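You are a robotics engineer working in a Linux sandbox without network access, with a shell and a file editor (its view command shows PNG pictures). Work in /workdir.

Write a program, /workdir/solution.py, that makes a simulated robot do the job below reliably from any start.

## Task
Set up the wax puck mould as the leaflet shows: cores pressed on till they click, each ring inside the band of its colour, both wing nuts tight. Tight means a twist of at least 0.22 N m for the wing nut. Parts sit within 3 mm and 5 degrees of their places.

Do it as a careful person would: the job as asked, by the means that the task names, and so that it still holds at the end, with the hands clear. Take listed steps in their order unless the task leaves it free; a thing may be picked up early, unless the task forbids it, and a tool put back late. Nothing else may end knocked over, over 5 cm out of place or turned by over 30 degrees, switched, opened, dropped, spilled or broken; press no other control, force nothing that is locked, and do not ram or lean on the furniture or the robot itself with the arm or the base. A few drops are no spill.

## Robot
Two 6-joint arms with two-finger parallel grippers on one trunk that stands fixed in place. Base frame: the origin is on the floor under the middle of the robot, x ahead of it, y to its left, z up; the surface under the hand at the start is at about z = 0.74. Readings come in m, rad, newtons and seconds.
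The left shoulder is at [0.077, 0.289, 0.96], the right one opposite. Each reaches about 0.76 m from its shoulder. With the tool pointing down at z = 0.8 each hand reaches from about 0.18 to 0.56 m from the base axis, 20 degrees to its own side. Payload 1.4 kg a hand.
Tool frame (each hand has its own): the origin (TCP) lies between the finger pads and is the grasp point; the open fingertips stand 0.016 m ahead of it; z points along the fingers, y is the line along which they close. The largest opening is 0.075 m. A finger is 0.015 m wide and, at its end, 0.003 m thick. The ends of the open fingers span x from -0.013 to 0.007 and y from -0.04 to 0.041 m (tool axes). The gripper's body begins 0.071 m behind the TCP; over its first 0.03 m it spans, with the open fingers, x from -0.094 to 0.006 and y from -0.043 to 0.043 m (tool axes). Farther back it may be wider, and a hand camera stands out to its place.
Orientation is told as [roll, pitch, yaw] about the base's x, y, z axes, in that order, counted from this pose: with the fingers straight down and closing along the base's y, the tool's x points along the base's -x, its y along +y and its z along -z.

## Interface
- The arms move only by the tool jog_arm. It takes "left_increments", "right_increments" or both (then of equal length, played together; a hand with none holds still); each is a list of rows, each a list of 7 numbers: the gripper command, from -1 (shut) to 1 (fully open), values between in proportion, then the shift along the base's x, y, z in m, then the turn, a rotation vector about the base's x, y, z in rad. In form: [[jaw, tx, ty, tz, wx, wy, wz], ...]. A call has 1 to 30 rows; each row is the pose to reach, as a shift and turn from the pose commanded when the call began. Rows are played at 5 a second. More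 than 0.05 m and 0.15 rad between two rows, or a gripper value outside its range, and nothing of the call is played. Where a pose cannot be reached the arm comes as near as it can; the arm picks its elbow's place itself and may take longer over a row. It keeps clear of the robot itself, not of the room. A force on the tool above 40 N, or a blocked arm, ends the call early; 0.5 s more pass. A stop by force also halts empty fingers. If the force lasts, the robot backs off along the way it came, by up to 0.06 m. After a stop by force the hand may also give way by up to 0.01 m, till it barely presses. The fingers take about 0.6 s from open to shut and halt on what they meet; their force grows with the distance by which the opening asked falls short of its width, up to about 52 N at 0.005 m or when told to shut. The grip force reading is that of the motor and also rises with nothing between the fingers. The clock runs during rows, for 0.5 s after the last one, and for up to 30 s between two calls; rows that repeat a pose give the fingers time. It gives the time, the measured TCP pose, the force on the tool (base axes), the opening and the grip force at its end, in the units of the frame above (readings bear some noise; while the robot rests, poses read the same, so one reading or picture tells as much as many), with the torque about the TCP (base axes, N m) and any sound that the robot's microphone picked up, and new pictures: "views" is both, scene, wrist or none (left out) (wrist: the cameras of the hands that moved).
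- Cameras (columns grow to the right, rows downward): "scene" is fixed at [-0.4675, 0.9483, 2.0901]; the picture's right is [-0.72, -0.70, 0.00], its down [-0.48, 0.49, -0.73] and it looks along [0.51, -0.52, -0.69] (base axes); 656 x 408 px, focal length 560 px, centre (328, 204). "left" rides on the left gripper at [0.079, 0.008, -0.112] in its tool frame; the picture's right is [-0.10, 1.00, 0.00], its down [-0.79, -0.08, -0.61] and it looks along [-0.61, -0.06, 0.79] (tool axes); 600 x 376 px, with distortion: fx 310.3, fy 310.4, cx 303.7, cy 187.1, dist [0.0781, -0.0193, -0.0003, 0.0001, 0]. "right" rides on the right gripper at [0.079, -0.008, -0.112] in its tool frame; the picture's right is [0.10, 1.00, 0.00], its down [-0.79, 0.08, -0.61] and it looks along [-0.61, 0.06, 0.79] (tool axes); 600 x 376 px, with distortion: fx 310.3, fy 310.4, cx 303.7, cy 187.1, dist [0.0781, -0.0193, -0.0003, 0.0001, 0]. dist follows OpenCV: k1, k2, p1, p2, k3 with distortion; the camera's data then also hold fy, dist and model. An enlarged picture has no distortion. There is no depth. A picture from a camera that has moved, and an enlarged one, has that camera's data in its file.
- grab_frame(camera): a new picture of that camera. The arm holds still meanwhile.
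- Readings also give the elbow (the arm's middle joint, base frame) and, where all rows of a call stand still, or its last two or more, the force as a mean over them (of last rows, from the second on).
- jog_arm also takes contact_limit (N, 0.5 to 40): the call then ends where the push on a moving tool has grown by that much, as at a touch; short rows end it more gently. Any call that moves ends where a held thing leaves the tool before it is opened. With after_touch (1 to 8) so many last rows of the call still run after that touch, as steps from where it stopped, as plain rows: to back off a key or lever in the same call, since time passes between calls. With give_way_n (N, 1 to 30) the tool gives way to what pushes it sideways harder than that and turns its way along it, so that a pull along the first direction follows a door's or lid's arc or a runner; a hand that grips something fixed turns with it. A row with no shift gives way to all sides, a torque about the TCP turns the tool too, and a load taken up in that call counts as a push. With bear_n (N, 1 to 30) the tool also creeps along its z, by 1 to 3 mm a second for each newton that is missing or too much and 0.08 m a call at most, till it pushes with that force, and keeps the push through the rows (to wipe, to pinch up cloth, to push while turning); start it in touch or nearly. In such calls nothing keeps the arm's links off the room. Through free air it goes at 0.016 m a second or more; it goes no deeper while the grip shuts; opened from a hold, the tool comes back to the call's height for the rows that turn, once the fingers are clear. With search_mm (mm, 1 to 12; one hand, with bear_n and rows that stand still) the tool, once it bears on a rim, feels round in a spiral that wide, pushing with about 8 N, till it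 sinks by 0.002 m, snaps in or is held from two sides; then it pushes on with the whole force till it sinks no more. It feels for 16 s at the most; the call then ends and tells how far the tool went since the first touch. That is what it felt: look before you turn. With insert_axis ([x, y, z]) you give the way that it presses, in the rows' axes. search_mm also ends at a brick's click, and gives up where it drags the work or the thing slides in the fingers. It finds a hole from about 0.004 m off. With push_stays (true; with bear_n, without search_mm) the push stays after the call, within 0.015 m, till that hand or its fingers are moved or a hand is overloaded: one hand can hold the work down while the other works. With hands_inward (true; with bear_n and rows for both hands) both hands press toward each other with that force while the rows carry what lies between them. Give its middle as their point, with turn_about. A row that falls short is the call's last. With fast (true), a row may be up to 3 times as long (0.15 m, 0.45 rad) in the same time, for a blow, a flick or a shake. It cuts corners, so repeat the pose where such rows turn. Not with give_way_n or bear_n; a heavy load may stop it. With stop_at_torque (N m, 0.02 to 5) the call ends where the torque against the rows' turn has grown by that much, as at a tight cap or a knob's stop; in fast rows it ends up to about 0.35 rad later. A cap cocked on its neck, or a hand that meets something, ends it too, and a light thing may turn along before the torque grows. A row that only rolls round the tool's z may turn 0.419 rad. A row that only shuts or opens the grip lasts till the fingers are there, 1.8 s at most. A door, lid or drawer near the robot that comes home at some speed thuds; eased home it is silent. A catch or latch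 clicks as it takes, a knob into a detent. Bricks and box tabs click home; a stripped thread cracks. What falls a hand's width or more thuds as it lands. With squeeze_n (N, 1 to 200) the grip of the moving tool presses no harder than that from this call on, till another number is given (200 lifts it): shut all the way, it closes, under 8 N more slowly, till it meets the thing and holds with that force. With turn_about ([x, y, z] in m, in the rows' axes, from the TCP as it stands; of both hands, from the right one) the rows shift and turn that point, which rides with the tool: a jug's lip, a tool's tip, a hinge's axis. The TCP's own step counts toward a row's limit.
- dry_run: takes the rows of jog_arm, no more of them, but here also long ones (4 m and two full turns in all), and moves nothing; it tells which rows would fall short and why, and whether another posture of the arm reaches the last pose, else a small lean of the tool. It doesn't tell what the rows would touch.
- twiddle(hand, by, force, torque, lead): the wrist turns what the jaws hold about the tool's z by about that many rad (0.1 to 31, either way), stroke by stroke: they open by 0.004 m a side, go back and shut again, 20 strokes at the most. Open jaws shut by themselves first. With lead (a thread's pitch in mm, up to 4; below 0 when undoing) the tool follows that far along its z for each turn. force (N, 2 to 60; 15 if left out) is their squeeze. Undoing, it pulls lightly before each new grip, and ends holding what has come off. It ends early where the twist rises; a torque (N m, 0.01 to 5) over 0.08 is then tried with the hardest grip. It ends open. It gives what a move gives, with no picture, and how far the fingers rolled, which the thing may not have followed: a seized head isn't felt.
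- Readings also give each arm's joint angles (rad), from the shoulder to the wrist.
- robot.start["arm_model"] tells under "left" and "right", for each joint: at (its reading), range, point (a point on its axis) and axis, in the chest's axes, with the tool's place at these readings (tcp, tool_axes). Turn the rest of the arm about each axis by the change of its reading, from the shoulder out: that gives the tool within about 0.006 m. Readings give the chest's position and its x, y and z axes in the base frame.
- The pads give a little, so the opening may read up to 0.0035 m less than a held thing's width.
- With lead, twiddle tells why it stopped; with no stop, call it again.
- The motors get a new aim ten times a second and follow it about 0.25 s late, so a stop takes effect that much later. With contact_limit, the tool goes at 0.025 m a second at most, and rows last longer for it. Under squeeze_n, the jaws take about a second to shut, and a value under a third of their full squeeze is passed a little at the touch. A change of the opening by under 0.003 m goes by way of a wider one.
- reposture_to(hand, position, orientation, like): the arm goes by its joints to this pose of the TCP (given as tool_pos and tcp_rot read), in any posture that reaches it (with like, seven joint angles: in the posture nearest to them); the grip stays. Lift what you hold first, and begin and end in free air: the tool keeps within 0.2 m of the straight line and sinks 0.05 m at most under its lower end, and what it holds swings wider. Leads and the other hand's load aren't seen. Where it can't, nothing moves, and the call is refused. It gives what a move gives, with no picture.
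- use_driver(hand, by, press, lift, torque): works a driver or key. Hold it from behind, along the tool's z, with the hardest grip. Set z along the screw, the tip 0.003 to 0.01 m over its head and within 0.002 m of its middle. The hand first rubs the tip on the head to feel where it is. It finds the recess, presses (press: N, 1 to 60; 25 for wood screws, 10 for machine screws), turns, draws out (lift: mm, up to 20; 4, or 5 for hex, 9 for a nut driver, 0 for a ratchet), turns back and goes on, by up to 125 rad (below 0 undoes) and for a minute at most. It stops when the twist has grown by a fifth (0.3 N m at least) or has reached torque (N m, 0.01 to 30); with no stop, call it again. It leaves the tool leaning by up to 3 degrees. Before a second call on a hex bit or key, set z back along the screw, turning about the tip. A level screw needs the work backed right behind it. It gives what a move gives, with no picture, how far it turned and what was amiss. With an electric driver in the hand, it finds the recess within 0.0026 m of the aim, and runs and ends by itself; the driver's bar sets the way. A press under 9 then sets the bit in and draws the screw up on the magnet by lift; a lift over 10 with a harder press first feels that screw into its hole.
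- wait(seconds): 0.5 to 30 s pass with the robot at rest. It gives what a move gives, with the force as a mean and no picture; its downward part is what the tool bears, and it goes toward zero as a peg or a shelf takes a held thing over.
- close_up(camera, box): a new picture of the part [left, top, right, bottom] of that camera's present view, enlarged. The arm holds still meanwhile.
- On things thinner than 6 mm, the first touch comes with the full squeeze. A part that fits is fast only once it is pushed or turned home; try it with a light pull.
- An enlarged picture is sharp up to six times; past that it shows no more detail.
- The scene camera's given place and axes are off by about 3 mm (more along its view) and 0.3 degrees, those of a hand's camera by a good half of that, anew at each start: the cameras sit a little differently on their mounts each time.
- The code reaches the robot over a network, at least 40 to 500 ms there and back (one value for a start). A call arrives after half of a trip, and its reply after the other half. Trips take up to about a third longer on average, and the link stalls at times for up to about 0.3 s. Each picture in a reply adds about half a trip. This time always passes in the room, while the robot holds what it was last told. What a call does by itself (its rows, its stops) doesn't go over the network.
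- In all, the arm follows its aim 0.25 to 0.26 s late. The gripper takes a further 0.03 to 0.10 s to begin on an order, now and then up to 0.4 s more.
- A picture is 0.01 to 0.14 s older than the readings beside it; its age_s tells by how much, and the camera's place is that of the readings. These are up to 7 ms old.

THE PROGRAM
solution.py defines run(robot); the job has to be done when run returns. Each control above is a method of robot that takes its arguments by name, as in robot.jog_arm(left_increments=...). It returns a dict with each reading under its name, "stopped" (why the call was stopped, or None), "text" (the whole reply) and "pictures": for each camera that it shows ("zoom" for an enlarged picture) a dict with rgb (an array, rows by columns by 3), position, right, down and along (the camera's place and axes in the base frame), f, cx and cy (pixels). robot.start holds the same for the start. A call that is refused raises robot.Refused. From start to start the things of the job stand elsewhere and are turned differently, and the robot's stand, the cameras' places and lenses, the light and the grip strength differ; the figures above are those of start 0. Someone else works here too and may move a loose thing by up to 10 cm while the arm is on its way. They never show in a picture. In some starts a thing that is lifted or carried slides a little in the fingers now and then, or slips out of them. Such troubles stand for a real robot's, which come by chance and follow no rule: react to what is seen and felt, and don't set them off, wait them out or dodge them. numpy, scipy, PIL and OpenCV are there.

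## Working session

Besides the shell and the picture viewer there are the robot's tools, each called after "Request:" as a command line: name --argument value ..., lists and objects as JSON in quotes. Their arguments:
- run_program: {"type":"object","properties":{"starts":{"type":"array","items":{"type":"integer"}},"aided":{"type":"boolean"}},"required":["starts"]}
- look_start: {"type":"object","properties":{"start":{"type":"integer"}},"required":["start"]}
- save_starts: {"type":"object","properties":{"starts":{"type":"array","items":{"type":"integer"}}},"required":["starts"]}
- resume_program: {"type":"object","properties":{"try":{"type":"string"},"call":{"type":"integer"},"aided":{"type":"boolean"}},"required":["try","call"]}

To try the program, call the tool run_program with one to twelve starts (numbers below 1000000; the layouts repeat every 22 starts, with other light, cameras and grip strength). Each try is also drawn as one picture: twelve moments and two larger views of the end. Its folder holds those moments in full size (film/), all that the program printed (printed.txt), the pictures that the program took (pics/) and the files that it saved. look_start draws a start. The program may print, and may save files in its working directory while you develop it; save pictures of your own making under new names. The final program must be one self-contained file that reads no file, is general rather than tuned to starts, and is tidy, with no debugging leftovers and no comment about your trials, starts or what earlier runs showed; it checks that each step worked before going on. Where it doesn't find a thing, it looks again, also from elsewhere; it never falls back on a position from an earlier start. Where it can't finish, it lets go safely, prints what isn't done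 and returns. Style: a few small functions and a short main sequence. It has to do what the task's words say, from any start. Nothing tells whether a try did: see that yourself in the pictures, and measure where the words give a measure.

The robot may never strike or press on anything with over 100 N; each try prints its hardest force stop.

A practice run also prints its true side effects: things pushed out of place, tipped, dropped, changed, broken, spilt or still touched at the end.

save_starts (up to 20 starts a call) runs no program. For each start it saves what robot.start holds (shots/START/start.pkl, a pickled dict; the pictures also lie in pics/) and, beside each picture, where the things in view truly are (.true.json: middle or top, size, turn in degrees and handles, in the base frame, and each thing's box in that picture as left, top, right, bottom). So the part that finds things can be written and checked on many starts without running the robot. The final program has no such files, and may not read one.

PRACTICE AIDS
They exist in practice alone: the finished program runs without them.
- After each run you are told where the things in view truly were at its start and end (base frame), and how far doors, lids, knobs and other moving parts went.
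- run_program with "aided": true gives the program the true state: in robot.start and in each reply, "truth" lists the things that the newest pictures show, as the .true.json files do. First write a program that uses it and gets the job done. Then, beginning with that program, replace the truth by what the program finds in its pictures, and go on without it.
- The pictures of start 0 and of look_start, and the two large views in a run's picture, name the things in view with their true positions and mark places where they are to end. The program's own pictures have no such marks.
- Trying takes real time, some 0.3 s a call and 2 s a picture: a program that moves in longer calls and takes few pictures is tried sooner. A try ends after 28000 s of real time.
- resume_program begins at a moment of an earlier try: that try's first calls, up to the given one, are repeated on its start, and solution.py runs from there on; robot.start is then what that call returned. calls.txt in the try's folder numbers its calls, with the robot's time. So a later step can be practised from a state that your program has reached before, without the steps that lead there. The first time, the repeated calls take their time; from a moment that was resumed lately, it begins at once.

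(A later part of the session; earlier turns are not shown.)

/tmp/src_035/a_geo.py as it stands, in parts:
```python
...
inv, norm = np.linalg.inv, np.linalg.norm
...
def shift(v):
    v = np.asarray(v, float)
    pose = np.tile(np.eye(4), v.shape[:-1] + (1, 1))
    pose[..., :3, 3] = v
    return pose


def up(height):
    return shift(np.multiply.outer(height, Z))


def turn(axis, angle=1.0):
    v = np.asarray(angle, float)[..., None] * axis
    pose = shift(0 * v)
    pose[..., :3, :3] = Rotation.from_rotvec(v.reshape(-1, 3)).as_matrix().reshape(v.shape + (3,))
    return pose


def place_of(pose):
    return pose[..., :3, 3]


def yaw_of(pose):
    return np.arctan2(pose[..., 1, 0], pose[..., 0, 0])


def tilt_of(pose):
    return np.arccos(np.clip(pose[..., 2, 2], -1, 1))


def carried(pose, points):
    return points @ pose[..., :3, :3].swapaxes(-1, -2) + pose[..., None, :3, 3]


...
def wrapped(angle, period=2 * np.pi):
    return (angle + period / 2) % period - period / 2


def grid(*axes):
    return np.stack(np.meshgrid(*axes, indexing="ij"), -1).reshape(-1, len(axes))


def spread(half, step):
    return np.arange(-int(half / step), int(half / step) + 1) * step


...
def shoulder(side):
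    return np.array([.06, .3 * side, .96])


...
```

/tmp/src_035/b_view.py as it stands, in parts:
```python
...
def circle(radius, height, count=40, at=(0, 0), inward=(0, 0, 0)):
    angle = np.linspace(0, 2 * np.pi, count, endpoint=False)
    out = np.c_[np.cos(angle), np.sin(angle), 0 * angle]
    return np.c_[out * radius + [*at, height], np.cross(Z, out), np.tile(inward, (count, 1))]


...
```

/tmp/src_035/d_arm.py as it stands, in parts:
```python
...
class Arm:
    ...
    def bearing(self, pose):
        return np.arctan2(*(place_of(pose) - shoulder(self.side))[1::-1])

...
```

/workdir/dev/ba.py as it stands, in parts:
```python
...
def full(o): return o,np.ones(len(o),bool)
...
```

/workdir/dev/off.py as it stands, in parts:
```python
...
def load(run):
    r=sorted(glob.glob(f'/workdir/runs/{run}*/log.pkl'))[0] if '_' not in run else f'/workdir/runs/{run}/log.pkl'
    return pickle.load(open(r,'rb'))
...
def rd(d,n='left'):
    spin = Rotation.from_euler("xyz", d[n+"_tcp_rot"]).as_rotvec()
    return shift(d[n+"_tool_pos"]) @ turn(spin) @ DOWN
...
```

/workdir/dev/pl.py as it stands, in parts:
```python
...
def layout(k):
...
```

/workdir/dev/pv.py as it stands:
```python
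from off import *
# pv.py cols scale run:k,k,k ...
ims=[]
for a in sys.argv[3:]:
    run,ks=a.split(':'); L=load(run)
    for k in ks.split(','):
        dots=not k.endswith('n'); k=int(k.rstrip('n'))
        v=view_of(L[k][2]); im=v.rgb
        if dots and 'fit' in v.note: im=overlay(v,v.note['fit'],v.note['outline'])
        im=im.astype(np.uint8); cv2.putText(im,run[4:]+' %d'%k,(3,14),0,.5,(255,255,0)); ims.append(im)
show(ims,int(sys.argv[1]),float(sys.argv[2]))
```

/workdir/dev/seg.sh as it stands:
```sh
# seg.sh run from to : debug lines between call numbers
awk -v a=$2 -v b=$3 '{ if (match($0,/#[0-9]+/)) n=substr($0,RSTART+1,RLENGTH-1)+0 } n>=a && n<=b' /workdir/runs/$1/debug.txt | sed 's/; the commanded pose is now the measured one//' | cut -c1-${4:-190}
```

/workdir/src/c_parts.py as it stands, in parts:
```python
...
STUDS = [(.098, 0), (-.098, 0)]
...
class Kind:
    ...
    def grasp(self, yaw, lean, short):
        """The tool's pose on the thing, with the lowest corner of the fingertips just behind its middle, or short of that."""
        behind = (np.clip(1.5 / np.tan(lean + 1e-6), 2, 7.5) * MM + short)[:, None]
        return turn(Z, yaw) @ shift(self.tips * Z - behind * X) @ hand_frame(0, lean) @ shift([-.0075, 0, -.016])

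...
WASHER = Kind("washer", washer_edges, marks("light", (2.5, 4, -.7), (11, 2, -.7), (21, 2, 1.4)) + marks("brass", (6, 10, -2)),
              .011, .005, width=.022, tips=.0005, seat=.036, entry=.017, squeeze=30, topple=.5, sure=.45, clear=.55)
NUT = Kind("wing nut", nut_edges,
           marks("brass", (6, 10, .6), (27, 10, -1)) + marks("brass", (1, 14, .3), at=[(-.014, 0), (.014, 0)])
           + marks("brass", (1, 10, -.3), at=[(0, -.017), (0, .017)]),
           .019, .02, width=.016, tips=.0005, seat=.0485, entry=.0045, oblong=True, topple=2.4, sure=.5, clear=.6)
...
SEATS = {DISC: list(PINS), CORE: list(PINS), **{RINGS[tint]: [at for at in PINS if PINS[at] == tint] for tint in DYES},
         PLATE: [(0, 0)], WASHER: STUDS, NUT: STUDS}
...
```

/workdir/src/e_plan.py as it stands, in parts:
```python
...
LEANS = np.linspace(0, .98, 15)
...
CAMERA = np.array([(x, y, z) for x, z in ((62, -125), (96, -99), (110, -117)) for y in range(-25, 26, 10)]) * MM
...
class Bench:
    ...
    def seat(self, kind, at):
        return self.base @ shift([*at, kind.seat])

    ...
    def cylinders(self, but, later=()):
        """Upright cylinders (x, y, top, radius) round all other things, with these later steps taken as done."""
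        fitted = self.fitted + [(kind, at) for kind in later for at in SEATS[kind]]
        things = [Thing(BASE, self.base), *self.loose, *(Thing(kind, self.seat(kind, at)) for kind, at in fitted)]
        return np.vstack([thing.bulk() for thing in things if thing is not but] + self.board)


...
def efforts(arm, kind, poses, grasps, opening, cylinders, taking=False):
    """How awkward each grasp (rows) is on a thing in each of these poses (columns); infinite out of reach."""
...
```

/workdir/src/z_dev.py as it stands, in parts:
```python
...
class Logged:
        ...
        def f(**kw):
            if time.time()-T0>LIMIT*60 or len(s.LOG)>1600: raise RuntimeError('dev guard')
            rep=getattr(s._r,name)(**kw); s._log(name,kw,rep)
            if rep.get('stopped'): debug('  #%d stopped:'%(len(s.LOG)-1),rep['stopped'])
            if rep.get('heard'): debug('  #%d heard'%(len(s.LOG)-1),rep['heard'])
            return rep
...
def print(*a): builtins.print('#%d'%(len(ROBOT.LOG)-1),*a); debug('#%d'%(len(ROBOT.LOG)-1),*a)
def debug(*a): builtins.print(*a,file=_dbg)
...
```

View /tmp/a.png

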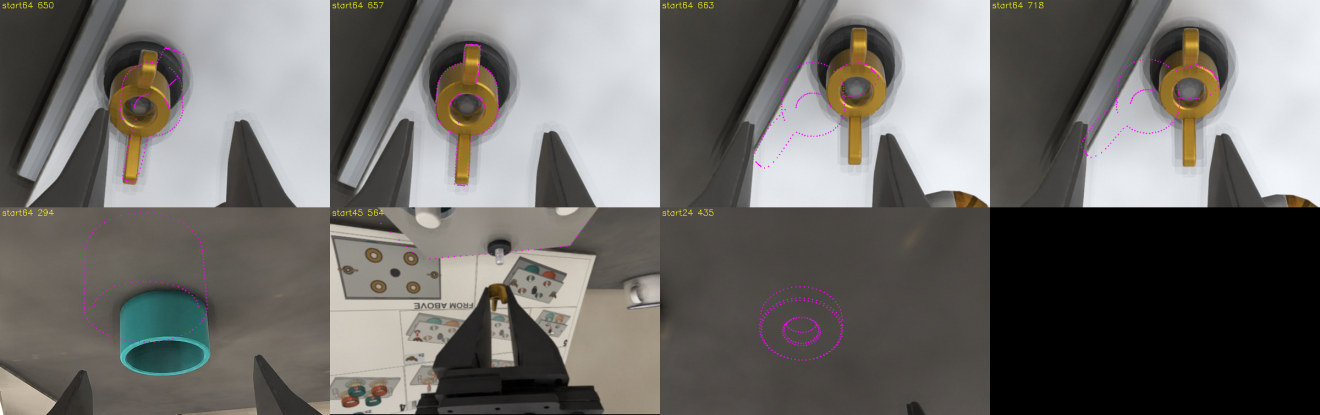

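```bash
cd /workdir/dev; sh seg.sh 036_start64 333 350 100 | grep "mould"; sh seg.sh 036_start64 386 450 120 | grep -E "MOVE|peck|seated|grasp"| head -12;  sh seg.sh 036_start99 84 262 170 | grep -v "peck\|mould" | grep -E "MOVE|disc|Setback|grasp|heard" | head -40; python3 pv.py 3 0.72 036_start64:347,348,353 036_start99:128,133,126 2>&1 | tail -1
```

```text
  #334 see mould 0.74 [-1.5  0.9  0.5 -3.7 -1.5 -7.4]
  #338 see mould 0.55 [-0.8  1.5 -0.8  4.2  5.2  5.5]
  #343 see mould 0.56 [-0.4 -0.4 -0.2  0.7  0.2 -1.6]
  #348 see mould 0.56 [-0.1  0.2 -0.1 -0.7 -0.3 -0.2]
MOVE teal ring left (-0.041, 0.04) cost 4.7 lean 0.91 [0.743 0.226 0.742] #419
  grasp miss [-0.441 -0.336  0.674]
  peck 0 [0. 0. 0.] [ 2.  -0.8 -0.4]
  peck 1 [0. 0. 0.] [ 1.2 -0.3  0.1]
  peck 2 [0. 0. 0.] [-0.9 -0.1 -4.1]
  seated [ 0.105  0.064 -0.295] 0.001
MOVE teal ring left (0.041, -0.04) cost 1.5 lean 0.63 [0.551 0.286 0.742] #443
  grasp miss [ 0.169 -0.648 -0.449]
  #89 see disc 0.98 [ 0.1  0.3  0.3 11.1  7.8  0.2]
  grasp miss [-2.336 -1.478 -3.878]
  #93 see disc 0.99 [-0.2  0.3 -0.2 11.4  8.4  1. ]
  grasp miss [-1.828 -0.372 -4.546]
  #95 see disc 0.99 [ 0.7  0.4  0.8  2.1 -1.5 -0.2]
#97 Setback: stopped in row 15 (right hand): the held thing left the tool
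disc [(0.77, [0.52, 0.257, 0.754]), (0.72, [0.526, 0.324, 0.754]), (0.42, [0.712, -0.049, 0.751], 0.23)]
MOVE disc right (-0.041, -0.04) cost 64.0 lean 0.91 [ 0.712 -0.049  0.751] #125
  #127 see disc 0.94 [-7.6 -1.3  9.4 -0.7 14.7 30.6]
  #133 see disc 0.90 [-0.4 -0.1 -0.   0.2  1.5  9.6]
  grasp miss [-0.326  1.253  1.078]
#134 Setback: the disc is not in the hand
disc [(0.77, [0.522, 0.256, 0.752]), (0.72, [0.527, 0.324, 0.754])]
MOVE disc left None cost 32.3 lean 0.00 [0.522 0.256 0.752] #162
  #164 see disc 0.96 [-2.6 -1.   9.1 19.6  2.  -1.2]
  #170 see disc 0.96 [ 0.5  0.3 -0.3 16.3  6.4 -1.6]
  grasp miss [-1.377  0.284  0.238]
  #172 see disc 0.94 [ 0.8 -1.   0.4 -2.1 -1.5  0.1]
  #175 see disc 0.97 [-0.7 -0.  -0.2  1.6  2.8 -0.5]
  #180 see disc 0.93 [-1.8 -0.4  0.7 12.7 15.8 -0.7]
MOVE disc left (0.041, 0.04) cost 1.8 lean 0.77 [0.527 0.324 0.754] #180
  #182 see disc 0.96 [ 0.5 -0.7  6.2 21.   5.2 -2. ]
  #186 see disc 0.95 [-0.1  0.2 -0.7 20.5  4.9  0.7]
  grasp miss [ 0.265  0.184 -0.354]
  #188 see disc 0.98 [-0.7 -0.1 -0.3 -0.3  6.8  0.1]
  #191 see disc 0.96 [ 1.  -0.6  0.4 -0.3  0.6 -0.5]
  #195 see disc 0.92 [-0.8 -0.5  0.4  1.   1.3  0. ]
  #200 see disc 0.90 [ 0.5  0.7 -1.1  0.4  2.   0. ]
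  #208 see disc 0.91 [-0.   0.9  0.5  0.6  0.5  0. ]
MOVE disc right (-0.041, 0.04) cost 1.1 lean 0.63 [0.298 0.15  0.741] #208
  #211 see disc 0.95 [-4.4  2.   3.3 14.4 16.6 -1.7]
  #216 see disc 0.94 [-1.1  0.1  0.  13.5 17.1 -2. ]
  grasp miss [ 1.336 -0.079  0.966]
  #218 see disc 0.96 [-0.8 -0.2  0.4 -1.5  1.8  0. ]
  #221 see disc 0.93 [ 0.7 -0.5 -0.   0.6 -1.9  0. ]
  #225 see disc 0.93 [-0.1 -0.  -0.1  0.5  1.5  0. ]
  #233 see disc 0.91 [ 0.5 -0.2  0.8 -0.3  1.5 -0.1]
#233 Setback: no loose disc is in sight
disc []
#260 Setback: no loose disc is in sight
KeyError: 'pics'
```

```bash
cd /workdir/dev; sh seg.sh 036_start99 70 90 170 | grep -E "MOVE|grasp|see disc"; python3 pv.py 3 0.72 036_start64:347,348,353 036_start99:95,127,133 2>&1 | tail -1
```

```text
  #77 see disc 0.89 [ 0.5 -1.1 -0.2  0.2  2.3  0. ]
MOVE disc right (-0.041, -0.04) cost 4.1 lean 0.91 [0.506 0.125 0.756] #77
  #79 see disc 0.99 [-0.9 -2.3  4.2 10.6  8.9 -0.4]
  #83 see disc 0.99 [-1.   0.3  0.2 10.6  8.5  0.3]
  grasp miss [-2.79   0.056 -3.697]
  #89 see disc 0.98 [ 0.1  0.3  0.3 11.1  7.8  0.2]
  grasp miss [-2.336 -1.478 -3.878]
```

View /tmp/a.png

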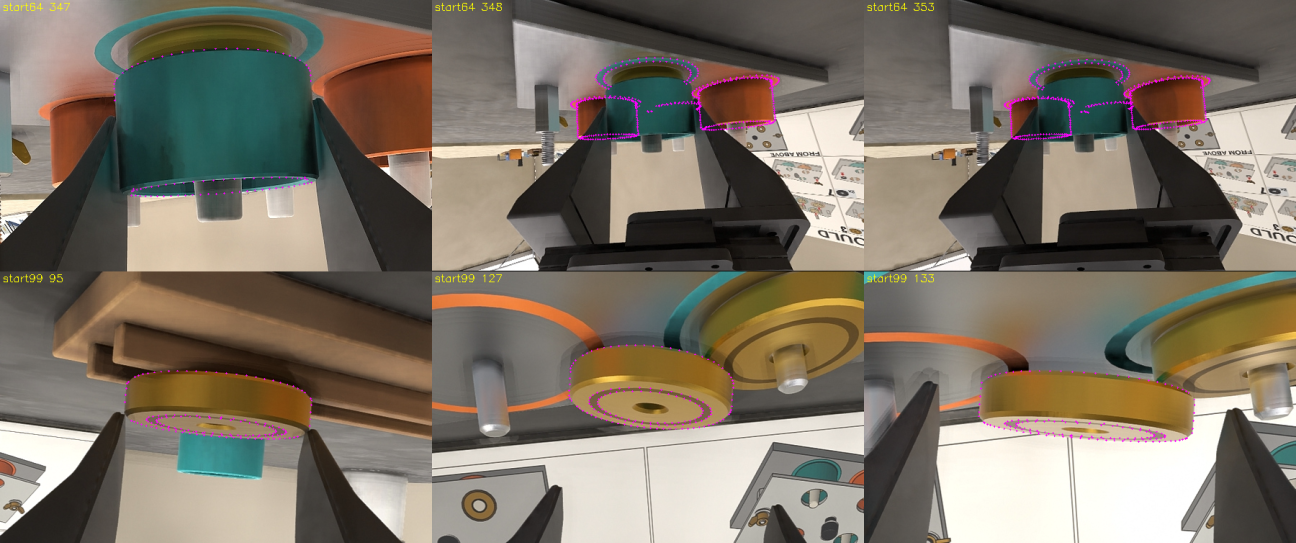

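```bash
cd /workdir/dev; python3 - <<'E'
from off import *
L=load('036_start99')
for k in range(79,97):
    n,kw,d=L[k]
    if n=='jog_arm':
        r=np.array(kw['right_increments']); print(k,(r[-1,1:]*1000).round(1),d['right_tool_pos'],d['right_tcp_rot'],d['right_wrist_force'],d['right_torque'])
    else:
        T=d['note']['tool']; c=carried(T,CAMERA); print(k,'tool',place_of(T)*1000,'cam low',c[c[:,2].argmin()]*1000,'disc',place_of(d['note']['fit'])*1000)
print([(t['name'][-4:],t['centre']) for t in L[124][2]['truth']])
L=load('036_start64')
for k in 336,339,340,345,350,351:
    n,kw,d=L[k]; print(k,d['left_tool_pos'],d['left_tcp_rot'],d['left_wrist_force'],d['left_torque'])
for k in 333,337,342,347,352,357:
    d=L[k][2]; f=d['note']['fit']; t=min((t for t in d['truth'] if 'ring' in t['name']),key=lambda t:norm(t['centre']-place_of(f))); m=L[k+1][2]['note']['fit']; b=[t for t in L[k+1][2]['truth'] if 'base' in t['name']][0]
    print(k,'true',(np.array(t['centre'])-[.383,-.079,.769])*1000,t['tilt'],'est',(m[:3,:3]@place_of(inv(m@shift([-.041,.04,.0155]))@f@up(.0155)))*1000,np.degrees(tilt_of(inv(m)@f)).round(1))
E
```

```text
79 tool [498.2  125.2  816.24] cam low [356.36  47.54 799.93] disc [505.22 123.06 759.95]
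80 [ -0.9  -6.9 -22.1  -6.    5.9  -9.9] [0.4957, 0.122, 0.7938] [0.026, -0.914, 0.326] [-1.3, -1.7, 0.9] [0.0, -0.01, -0.03]
81 [  1.    0.  -12.4  -0.    3.2  -1.3] [0.4959, 0.1215, 0.7804] [0.024, -0.904, 0.32] [-1.6, -0.5, 0.4] [0.03, 0.03, 0.01]
82 [ 0.8  0.5 -2.   3.7 -6.2  6.8] [0.4986, 0.1234, 0.7821] [0.038, -0.92, 0.313] [-0.6, 0.4, 1.1] [-0.02, 0.02, 0.03]
83 tool [497.33 120.74 781.04] cam low [354.78  44.44 764.53] disc [504.25 123.38 760.16]
84 [-2.3  1.7  3.2 -0.4 -0.4  2.8] [0.4972, 0.1248, 0.7823] [0.037, -0.919, 0.318] [-1.2, -0.1, 0.0] [0.0, 0.0, -0.01]
85 [-2.9 -1.1 -0.7 -8.9  5.2  1.3] [0.4932, 0.1219, 0.778] [0.018, -0.904, 0.333] [0.4, 0.5, -0.2] [0.01, 0.02, 0.04]
86 [ 1.1  1.9  3.6  7.3 -4.9  1.9] [0.4927, 0.1223, 0.7782] [0.014, -0.904, 0.337] [0.6, 0.8, -0.3] [0.02, 0.02, 0.03]
87 [ 3.   0.   3.4 10.2 -3.9 -2.9] [0.4951, 0.1223, 0.7804] [0.026, -0.906, 0.327] [-0.1, -0.1, -1.7] [0.03, -0.03, 0.0]
88 [ 0.7 -0.1 -5.7  2.2 -4.8 -2.9] [0.4972, 0.1249, 0.7823] [0.042, -0.925, 0.312] [0.9, 0.5, -0.1] [0.01, -0.01, 0.01]
89 tool [496.39 122.26 781.49] cam low [354.21  45.49 764.08] disc [504.34 123.72 760.47]
90 [-0.8  1.2  7.2  0.  -0.   2.1] [0.4961, 0.1245, 0.7825] [0.035, -0.918, 0.319] [1.0, -0.1, -0.5] [0.02, 0.02, 0.03]
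91 [-1.5 -0.7 -0.6 -7.4  4.6  1.4] [0.4949, 0.1234, 0.7829] [0.031, -0.913, 0.323] [0.4, 0.1, 0.5] [0.0, 0.02, -0.01]
92 [-0.2  0.4 -9.  -3.6  0.6  0.5] [0.4958, 0.1253, 0.783] [0.031, -0.923, 0.325] [-0.3, -0.8, 0.5] [0.01, -0.01, 0.02]
93 tool [496.04 121.52 781.95] cam low [353.81  44.74 764.98] disc [504.11 124.06 760.25]
94 [0. 0. 0. 0. 0. 0.] [0.496, 0.1249, 0.7824] [0.03, -0.922, 0.325] [0.5, -0.3, 1.5] [-0.04, 0.01, 0.02]
95 tool [495.85 121.43 781.28] cam low [353.6   44.64 764.49] disc [504.74 124.9  760.29]
96 [  5.5   4.   46.3  26.6 -25.5  -5.2] [0.4955, 0.1227, 0.8084] [0.023, -0.915, 0.33] [1.3, 0.9, -1.5] [0.03, -0.03, -0.03]
[('base', [0.653, -0.055, 0.773]), ('disc', [0.52, 0.322, 0.762]), ('ring', [0.384, 0.223, 0.755]), ('disc', [0.515, 0.257, 0.762]), ('ring', [0.327, -0.026, 0.755]), ('disc', [0.688, -0.009, 0.758]), ('ring', [0.708, 0.216, 0.755]), ('disc', [0.703, -0.046, 0.764]), ('ring', [0.385, 0.403, 0.755]), ('late', [0.672, -0.334, 0.756]), ('sher', [0.409, -0.245, 0.742]), ('sher', [0.521, -0.015, 0.742]), ('core', [0.322, -0.311, 0.76]), ('core', [0.504, 0.06, 0.76]), ('core', [0.441, -0.044, 0.76]), (' nut', [0.483, -0.218, 0.75])]
336 [0.3706, -0.0808, 0.7941] [-0.037, -0.873, -0.876] [0.4, 0.4, 3.8] [0.05, 0.06, 0.0]
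339 [0.3729, -0.0786, 0.7942] [-0.045, -0.876, -0.864] [-0.4, 0.2, 3.8] [0.07, 0.02, 0.03]
340 [0.3721, -0.077, 0.7944] [-0.049, -0.873, -0.862] [-0.3, 0.4, 1.7] [0.03, -0.04, 0.01]
345 [0.3707, -0.0789, 0.794] [-0.04, -0.866, -0.868] [0.6, 0.2, 2.8] [0.11, 0.08, -0.03]
350 [0.3738, -0.0785, 0.7942] [-0.045, -0.873, -0.864] [0.2, 0.1, 2.7] [0.07, 0.01, 0.04]
351 [0.3702, -0.0728, 0.7934] [-0.044, -0.876, -0.871] [-0.1, 0.6, 3.3] [0.03, -0.09, 0.04]
333 true [ 9. -7. 33.] 1 est [ 8.53 -7.02 32.24] 0.7
337 true [ 0. -4. 10.] 1 est [-0.41 -4.12  9.2 ] 0.7
342 true [ 1.  1. 10.] 1 est [1.05 0.49 9.06] 0.6
347 true [0. 1. 9.] 1 est [-0.14  0.84  8.58] 0.5
352 true [-2.  3.  9.] 1 est [-1.96  2.84  8.74] 0.7
357 true [-3.  3.  9.] 1 est [-2.58  2.69  8.71] 0.7
```

```bash
cd /workdir/dev; cat > pk.py <<'E'
import re,glob,sys,numpy as np,collections
R=collections.defaultdict(list); SH=collections.defaultdict(list)
for pat in sys.argv[1:]:
  for f in sorted(glob.glob(f'/workdir/runs/{pat}*/debug.txt')):
    P=[]
    for l in open(f):
        m=re.match(r'MOVE (.*) (left|right) .*lean (\S+)',l)
        if m: kind=m[1].split()[-1]; lean=float(m[3]); P=[]
        if l.startswith('  peck'): P.append([float(x) for x in re.findall(r'\[(.*?)\]',l)[1].split()])
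        if l.startswith('  pressed') and P: R[kind,lean>.55].append(np.array(P)); P=[]
        m=re.match(r'  #\d+ see (.*?) (\d\.\d\d)',l)
        if m: SH[m[1].split()[-1]].append(float(m[2]))
for k in sorted(R):
    n=[len(p) for p in R[k]]; last=np.array([p[-1] for p in R[k]]); fails=np.vstack([p[:-1] for p in R[k]]); r=np.hypot(*fails[:,:2].T)
    print(k,len(n),'pecks mean %.1f'%np.mean(n),sorted(n)[-4:],'final xy med',np.median(last[:,:2],0).round(1),'p90',np.percentile(abs(last[:,:2]),90,0).round(1),'max',abs(last[:,:2]).max(0),'failed within .5/1/1.5:',[(r<x).sum().item() for x in (.5,1,1.5)],len(r))
print({k:np.percentile(v,[1,5,50]).round(2).tolist() for k,v in SH.items()})
E
python3 pk.py 032 033 035 036
```

```text
('core', False) 85 pecks mean 1.6 [3, 4, 4, 4] final xy med [-0.9  0.1] p90 [1.4 1.1] max [2.  1.9] failed within .5/1/1.5: [0, 2, 8] 47
('core', True) 42 pecks mean 1.9 [4, 4, 7, 8] final xy med [-0.2 -0. ] p90 [1.  1.4] max [1.4 2.1] failed within .5/1/1.5: [2, 8, 11] 36
('disc', False) 89 pecks mean 1.8 [4, 4, 4, 4] final xy med [-0.9 -0.1] p90 [1.4 1. ] max [2.  2.2] failed within .5/1/1.5: [1, 3, 9] 71
('disc', True) 42 pecks mean 2.1 [3, 4, 4, 5] final xy med [-0.8  0.2] p90 [1.2 1.6] max [1.8 2.6] failed within .5/1/1.5: [0, 3, 7] 46
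('nut', False) 33 pecks mean 2.2 [6, 6, 7, 8] final xy med [-0.3  0.3] p90 [1.  1.2] max [1.5 1.4] failed within .5/1/1.5: [1, 13, 25] 39
('nut', True) 21 pecks mean 3.5 [7, 7, 17, 19] final xy med [ 0.1 -0.1] p90 [5.5 1.9] max [58.8  3.8] failed within .5/1/1.5: [6, 17, 27] 53
('plate', False) 9 pecks mean 1.0 [1, 1, 1, 1] final xy med [-0.7 -0.5] p90 [1.3 1.1] max [1.9 1.2] failed within .5/1/1.5: [0, 0, 0] 0
('plate', True) 19 pecks mean 1.6 [1, 2, 3, 9] final xy med [-0.5 -0.3] p90 [1.4 1.6] max [1.8 2.3] failed within .5/1/1.5: [0, 0, 0] 11
('ring', False) 45 pecks mean 4.0 [8, 9, 10, 11] final xy med [-0.9 -0.3] p90 [1.6 1.1] max [1.9 2.1] failed within .5/1/1.5: [16, 52, 96] 137
('ring', True) 70 pecks mean 3.5 [8, 8, 9, 14] final xy med [-0.8 -0.3] p90 [1.4 1.6] max [1.9 3.1] failed within .5/1/1.5: [7, 28, 76] 173
('washer', False) 39 pecks mean 1.3 [2, 2, 3, 5] final xy med [-1.   0.1] p90 [1.5 1. ] max [1.9 1.4] failed within .5/1/1.5: [0, 0, 3] 11
('washer', True) 12 pecks mean 1.2 [1, 1, 2, 3] final xy med [-0.4  0.6] p90 [1.4 1.1] max [1.6 1.2] failed within .5/1/1.5: [0, 0, 0] 3
{'disc': [0.85, 0.9, 0.97], 'mould': [0.46, 0.53, 0.75], 'core': [0.66, 0.78, 0.96], 'ring': [0.07, 0.66, 0.92], 'nut': [0.43, 0.64, 0.79], 'washer': [0.03, 0.46, 0.76], 'plate': [0.38, 0.43, 0.59], 'stud': [0.35, 0.41, 0.79]}
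```

```bash
cd /workdir/dev; cat pk.py | sed '/^for k in sorted/,$d' > /tmp/pk2.py; cat >> /tmp/pk2.py <<'E'
import cv2
ims=[]
for k in [('ring',False),('ring',True),('nut',False),('nut',True)]:
    n=np.array([len(p)-1 for p in R[k]]); print(k,['%d/%d'%((n==i).sum(),(n>=i).sum()) for i in range(11)])
    im=np.full((320,320,3),255,np.uint8)
    for r in 1,2,3: cv2.circle(im,(160,160),50*r,(200,200,200))
    for p in R[k]:
        for i,q in enumerate(p): cv2.circle(im,(int(160+50*q[0]),int(160-50*q[1])),3,(0,160,0) if i==len(p)-1 else (0,0,255),-1)
    cv2.putText(im,str(k),(3,14),0,.5,(0,0,0)); ims.append(im)
cv2.imwrite('/tmp/a.png',np.hstack(ims))
E
python3 /tmp/pk2.py 032 033 035 036
```

```text
('ring', False) ['7/45', '6/38', '11/32', '3/21', '7/18', '4/11', '3/7', '1/4', '1/3', '1/2', '1/1']
('ring', True) ['17/70', '17/53', '9/36', '6/27', '4/21', '9/17', '4/8', '2/4', '1/2', '0/1', '0/1']
('nut', False) ['18/33', '8/15', '1/7', '2/6', '0/4', '2/4', '1/2', '1/1', '0/0', '0/0', '0/0']
('nut', True) ['14/21', '2/7', '0/5', '0/5', '0/5', '1/5', '2/4', '0/2', '0/2', '0/2', '0/2']
```

View /tmp/a.png

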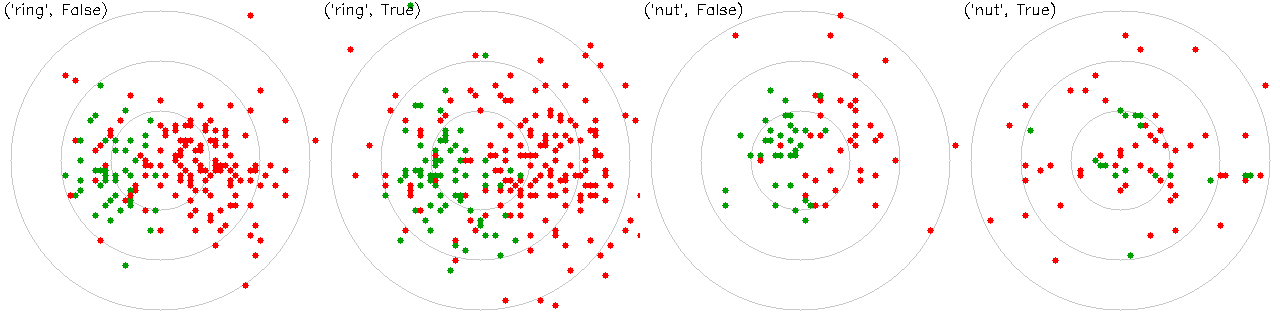

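```bash
cd /workdir/dev; cat > ny.py <<'E'
from off import *
import re
for run in sorted(glob.glob('/workdir/runs/'+sys.argv[1]+'*')):
    run=run.split('/')[-1]
    if len(sys.argv)>2 and run.split('start')[1] not in sys.argv[2:]: continue
    L=load(run); T=[int(l.split('#')[1]) for l in open(f'/workdir/runs/{run}/debug.txt') if l.startswith('TIGHTEN')]
    if not T: continue
    out=''; last=None; tw=[]
    for k in range(T[0],len(L)):
        n,kw,d=L[k]
        if k in T: out+='\n  T%d'%k
        if n=='jog_arm':
            a='left' if 'left_increments' in kw else 'right'
            if kw[a+'_increments'][0][0]==-1: tw.append((d[a+'_torque'][2],d[a+'_finger_gap'],yaw_of(rd(d,a))))
        elif d.get('note',{}).get('kind')=='wing nut':
            y=np.degrees(yaw_of(d['note']['fit']))%180
            if tw and max(tw)[0]>.15: out+=' [%.0f %s max%.2f hand%.0f -> %.0f]'%(last,'HT'[tw[0][1]>.03],max(tw)[0],np.degrees(wrapped(tw[-2][2]-tw[0][2])),y)
            tw=[]; last=y
    print(run,out)
E
python3 ny.py 036 24 25 26 28 77
```

```text
036_start24 
  T578
  T684 [137 H max0.47 hand-7 -> 15]
  T809 [26 H max0.49 hand-12 -> 136]
036_start25 
  T488 [24 H max0.33 hand-17 -> 21] [16 H max0.38 hand-19 -> 14] [13 H max0.40 hand-18 -> 11] [10 H max0.41 hand-18 -> 9] [6 H max0.43 hand-17 -> 5]
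  T726 [4 H max0.47 hand-15 -> 14]
  T824 [21 H max0.49 hand-5 -> 3]
036_start26 
  T492
  T620 [179 H max0.53 hand-7 -> 148]
  T757 [149 H max0.61 hand-10 -> 179]
036_start28 
  T545
  T634 [152 T max0.45 hand-6 -> 168]
  T757 [9 H max0.45 hand-13 -> 147]
036_start77 
  T509
  T552
  T621
  T680
  T733
  T813 [172 H max0.17 hand-20 -> 154]
  T894 [153 H max0.68 hand-19 -> 171]
  T980 [28 H max0.39 hand-18 -> 13] [3 H max0.28 hand-18 -> 2] [177 H max0.44 hand-19 -> 176] [174 H max0.36 hand-18 -> 174] [173 H max0.33 hand-18 -> 172] [172 H max0.31 hand-18 -> 171] [171 H max0.40 hand-20 -> 172] [170 H max0.39 hand-18 -> 171] [169 H max0.32 hand-18 -> 170] [169 H max0.43 hand-18 -> 169] [169 H max0.38 hand-19 -> 169] [168 H max0.32 hand-19 -> 169] [168 H max0.29 hand-18 -> 168] [168 H max0.33 hand-20 -> 168] [167 H max0.38 hand-18 -> 166] [167 H max0.30 hand-19 -> 167] [166 H max0.28 hand-19 -> 165] [166 H max0.30 hand-18 -> 166] [165 H max0.41 hand-18 -> 166] [165 H max0.32 hand-20 -> 166] [165 H max0.43 hand-19 -> 165]
```

```bash
cd /workdir/dev; cat > t10.py <<'E'
from pl import *
LT=float(sys.argv[1])
for lay,at in (11,0),(11,1),(1,1),(6,0),(3,1),(0,0):
    b=layout(lay); b.loose=[]; b.fitted=[(k,a) for k in SEATS for a in SEATS[k]]
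    floor=b.seat(WASHER,STUDS[at])@up(.005); arm=sorted(b.arms,key=lambda a:-a.side*floor[1,3])[0]; out=[]
    for w in np.arange(-1.1,1.4,.12):
        nut=shift(place_of(floor))@turn(Z,arm.bearing(floor)+w)
        sides,by_tips,slopes,leans=grid([0,np.pi],[0,1],spread(.31,.1),LEANS).T
        yaws=sides+np.where(by_tips,np.pi/2,.33*leans-.58); pivots=up(.005+.011*by_tips)
        grasps=turn(Z,yaws)@pivots@turn(X,slopes)@inv(pivots)@up(.0015+.004*by_tips+.007*abs(slopes)*(1-by_tips))@NUT.grasp(0,leans,0)
        cost = efforts(arm, NUT, nut @ turn(Z, [0, -LT]), grasps, .028, b.cylinders(None)).max(1) + leans-.3*by_tips; k=cost.argmin()
        out.append('%s%.1f/%d/%d'%('HT'[int(by_tips[k])],cost[k],leans[k]*10,round(slopes[k]*10)))
    print(lay,at,round(norm((place_of(floor)-shoulder(arm.side))[:2]),3),' '.join(out))
E
python3 t10.py .25
```

```text
11 0 0.636 T0.9/9/0 T1.1/9/0 T1.3/9/0 T1.8/9/-1 T2.4/9/-2 H2.9/9/2 H2.3/9/1 H1.7/9/0 H1.4/9/0 H1.3/9/0 H1.2/9/0 H1.1/9/0 H1.0/8/0 H1.0/8/0 H1.0/8/0 H1.2/8/0 H1.3/9/0 H1.5/9/0 T1.4/9/0 T1.1/9/0 T1.0/9/0
11 1 0.623 T0.8/8/0 T1.0/9/0 T1.1/9/0 T1.4/9/0 T2.0/9/-1 T2.7/9/-2 H2.5/8/2 H1.6/9/0 H1.4/9/0 H1.3/9/0 H1.1/8/0 H1.1/8/0 H1.0/7/0 H0.9/7/0 H1.0/7/0 H1.1/8/0 H1.2/8/0 H1.3/9/0 T1.3/9/0 T1.0/9/0 T0.9/8/0
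1 1 0.621 T1.6/7/-1 T1.9/7/-1 T2.3/6/-3 T2.5/6/-3 T2.6/6/-3 H2.6/9/1 H1.9/9/0 H1.5/9/0 H1.4/9/0 H1.3/8/0 H1.1/8/0 H1.1/7/0 H1.0/7/0 H1.0/7/0 H1.1/7/0 H1.5/7/0 H2.0/7/-1 T1.6/9/0 T1.2/9/0 T1.0/9/0 T0.9/8/0
6 0 0.59 T0.7/7/0 T0.8/7/0 T1.2/7/0 T1.6/6/-1 T1.9/6/-2 H1.7/9/0 H1.5/9/0 H1.3/8/0 H1.2/7/0 H1.1/7/0 H1.0/7/0 H0.9/7/0 H0.8/7/0 H0.8/6/0 H0.8/6/0 H0.9/6/0 H1.0/7/0 H1.1/7/0 T1.0/8/0 T0.8/7/0 T0.7/7/0
3 1 0.536 T0.4/4/0 T0.5/4/0 T0.5/4/0 T0.6/5/0 T0.8/5/0 T0.9/6/0 H1.1/6/0 H1.0/5/0 H0.9/5/0 H0.8/4/0 H0.7/4/0 H0.7/4/0 H0.6/4/0 H0.6/4/0 H0.6/4/0 H0.6/4/0 H0.7/4/0 T0.7/5/0 T0.6/4/0 T0.5/4/0 T0.4/4/0
0 0 0.439 T-0.1/0/0 T-0.1/0/0 T-0.1/0/0 T-0.1/0/0 T-0.1/0/0 T-0.1/0/0 T-0.1/0/0 T-0.1/0/0 T-0.0/0/0 T-0.0/0/0 T-0.0/0/0 T-0.0/0/0 T-0.1/0/0 T-0.1/0/0 T-0.1/0/0 T-0.1/0/0 T-0.1/0/0 T-0.1/0/0 T-0.1/0/0 T-0.1/0/0 T-0.1/0/0
```

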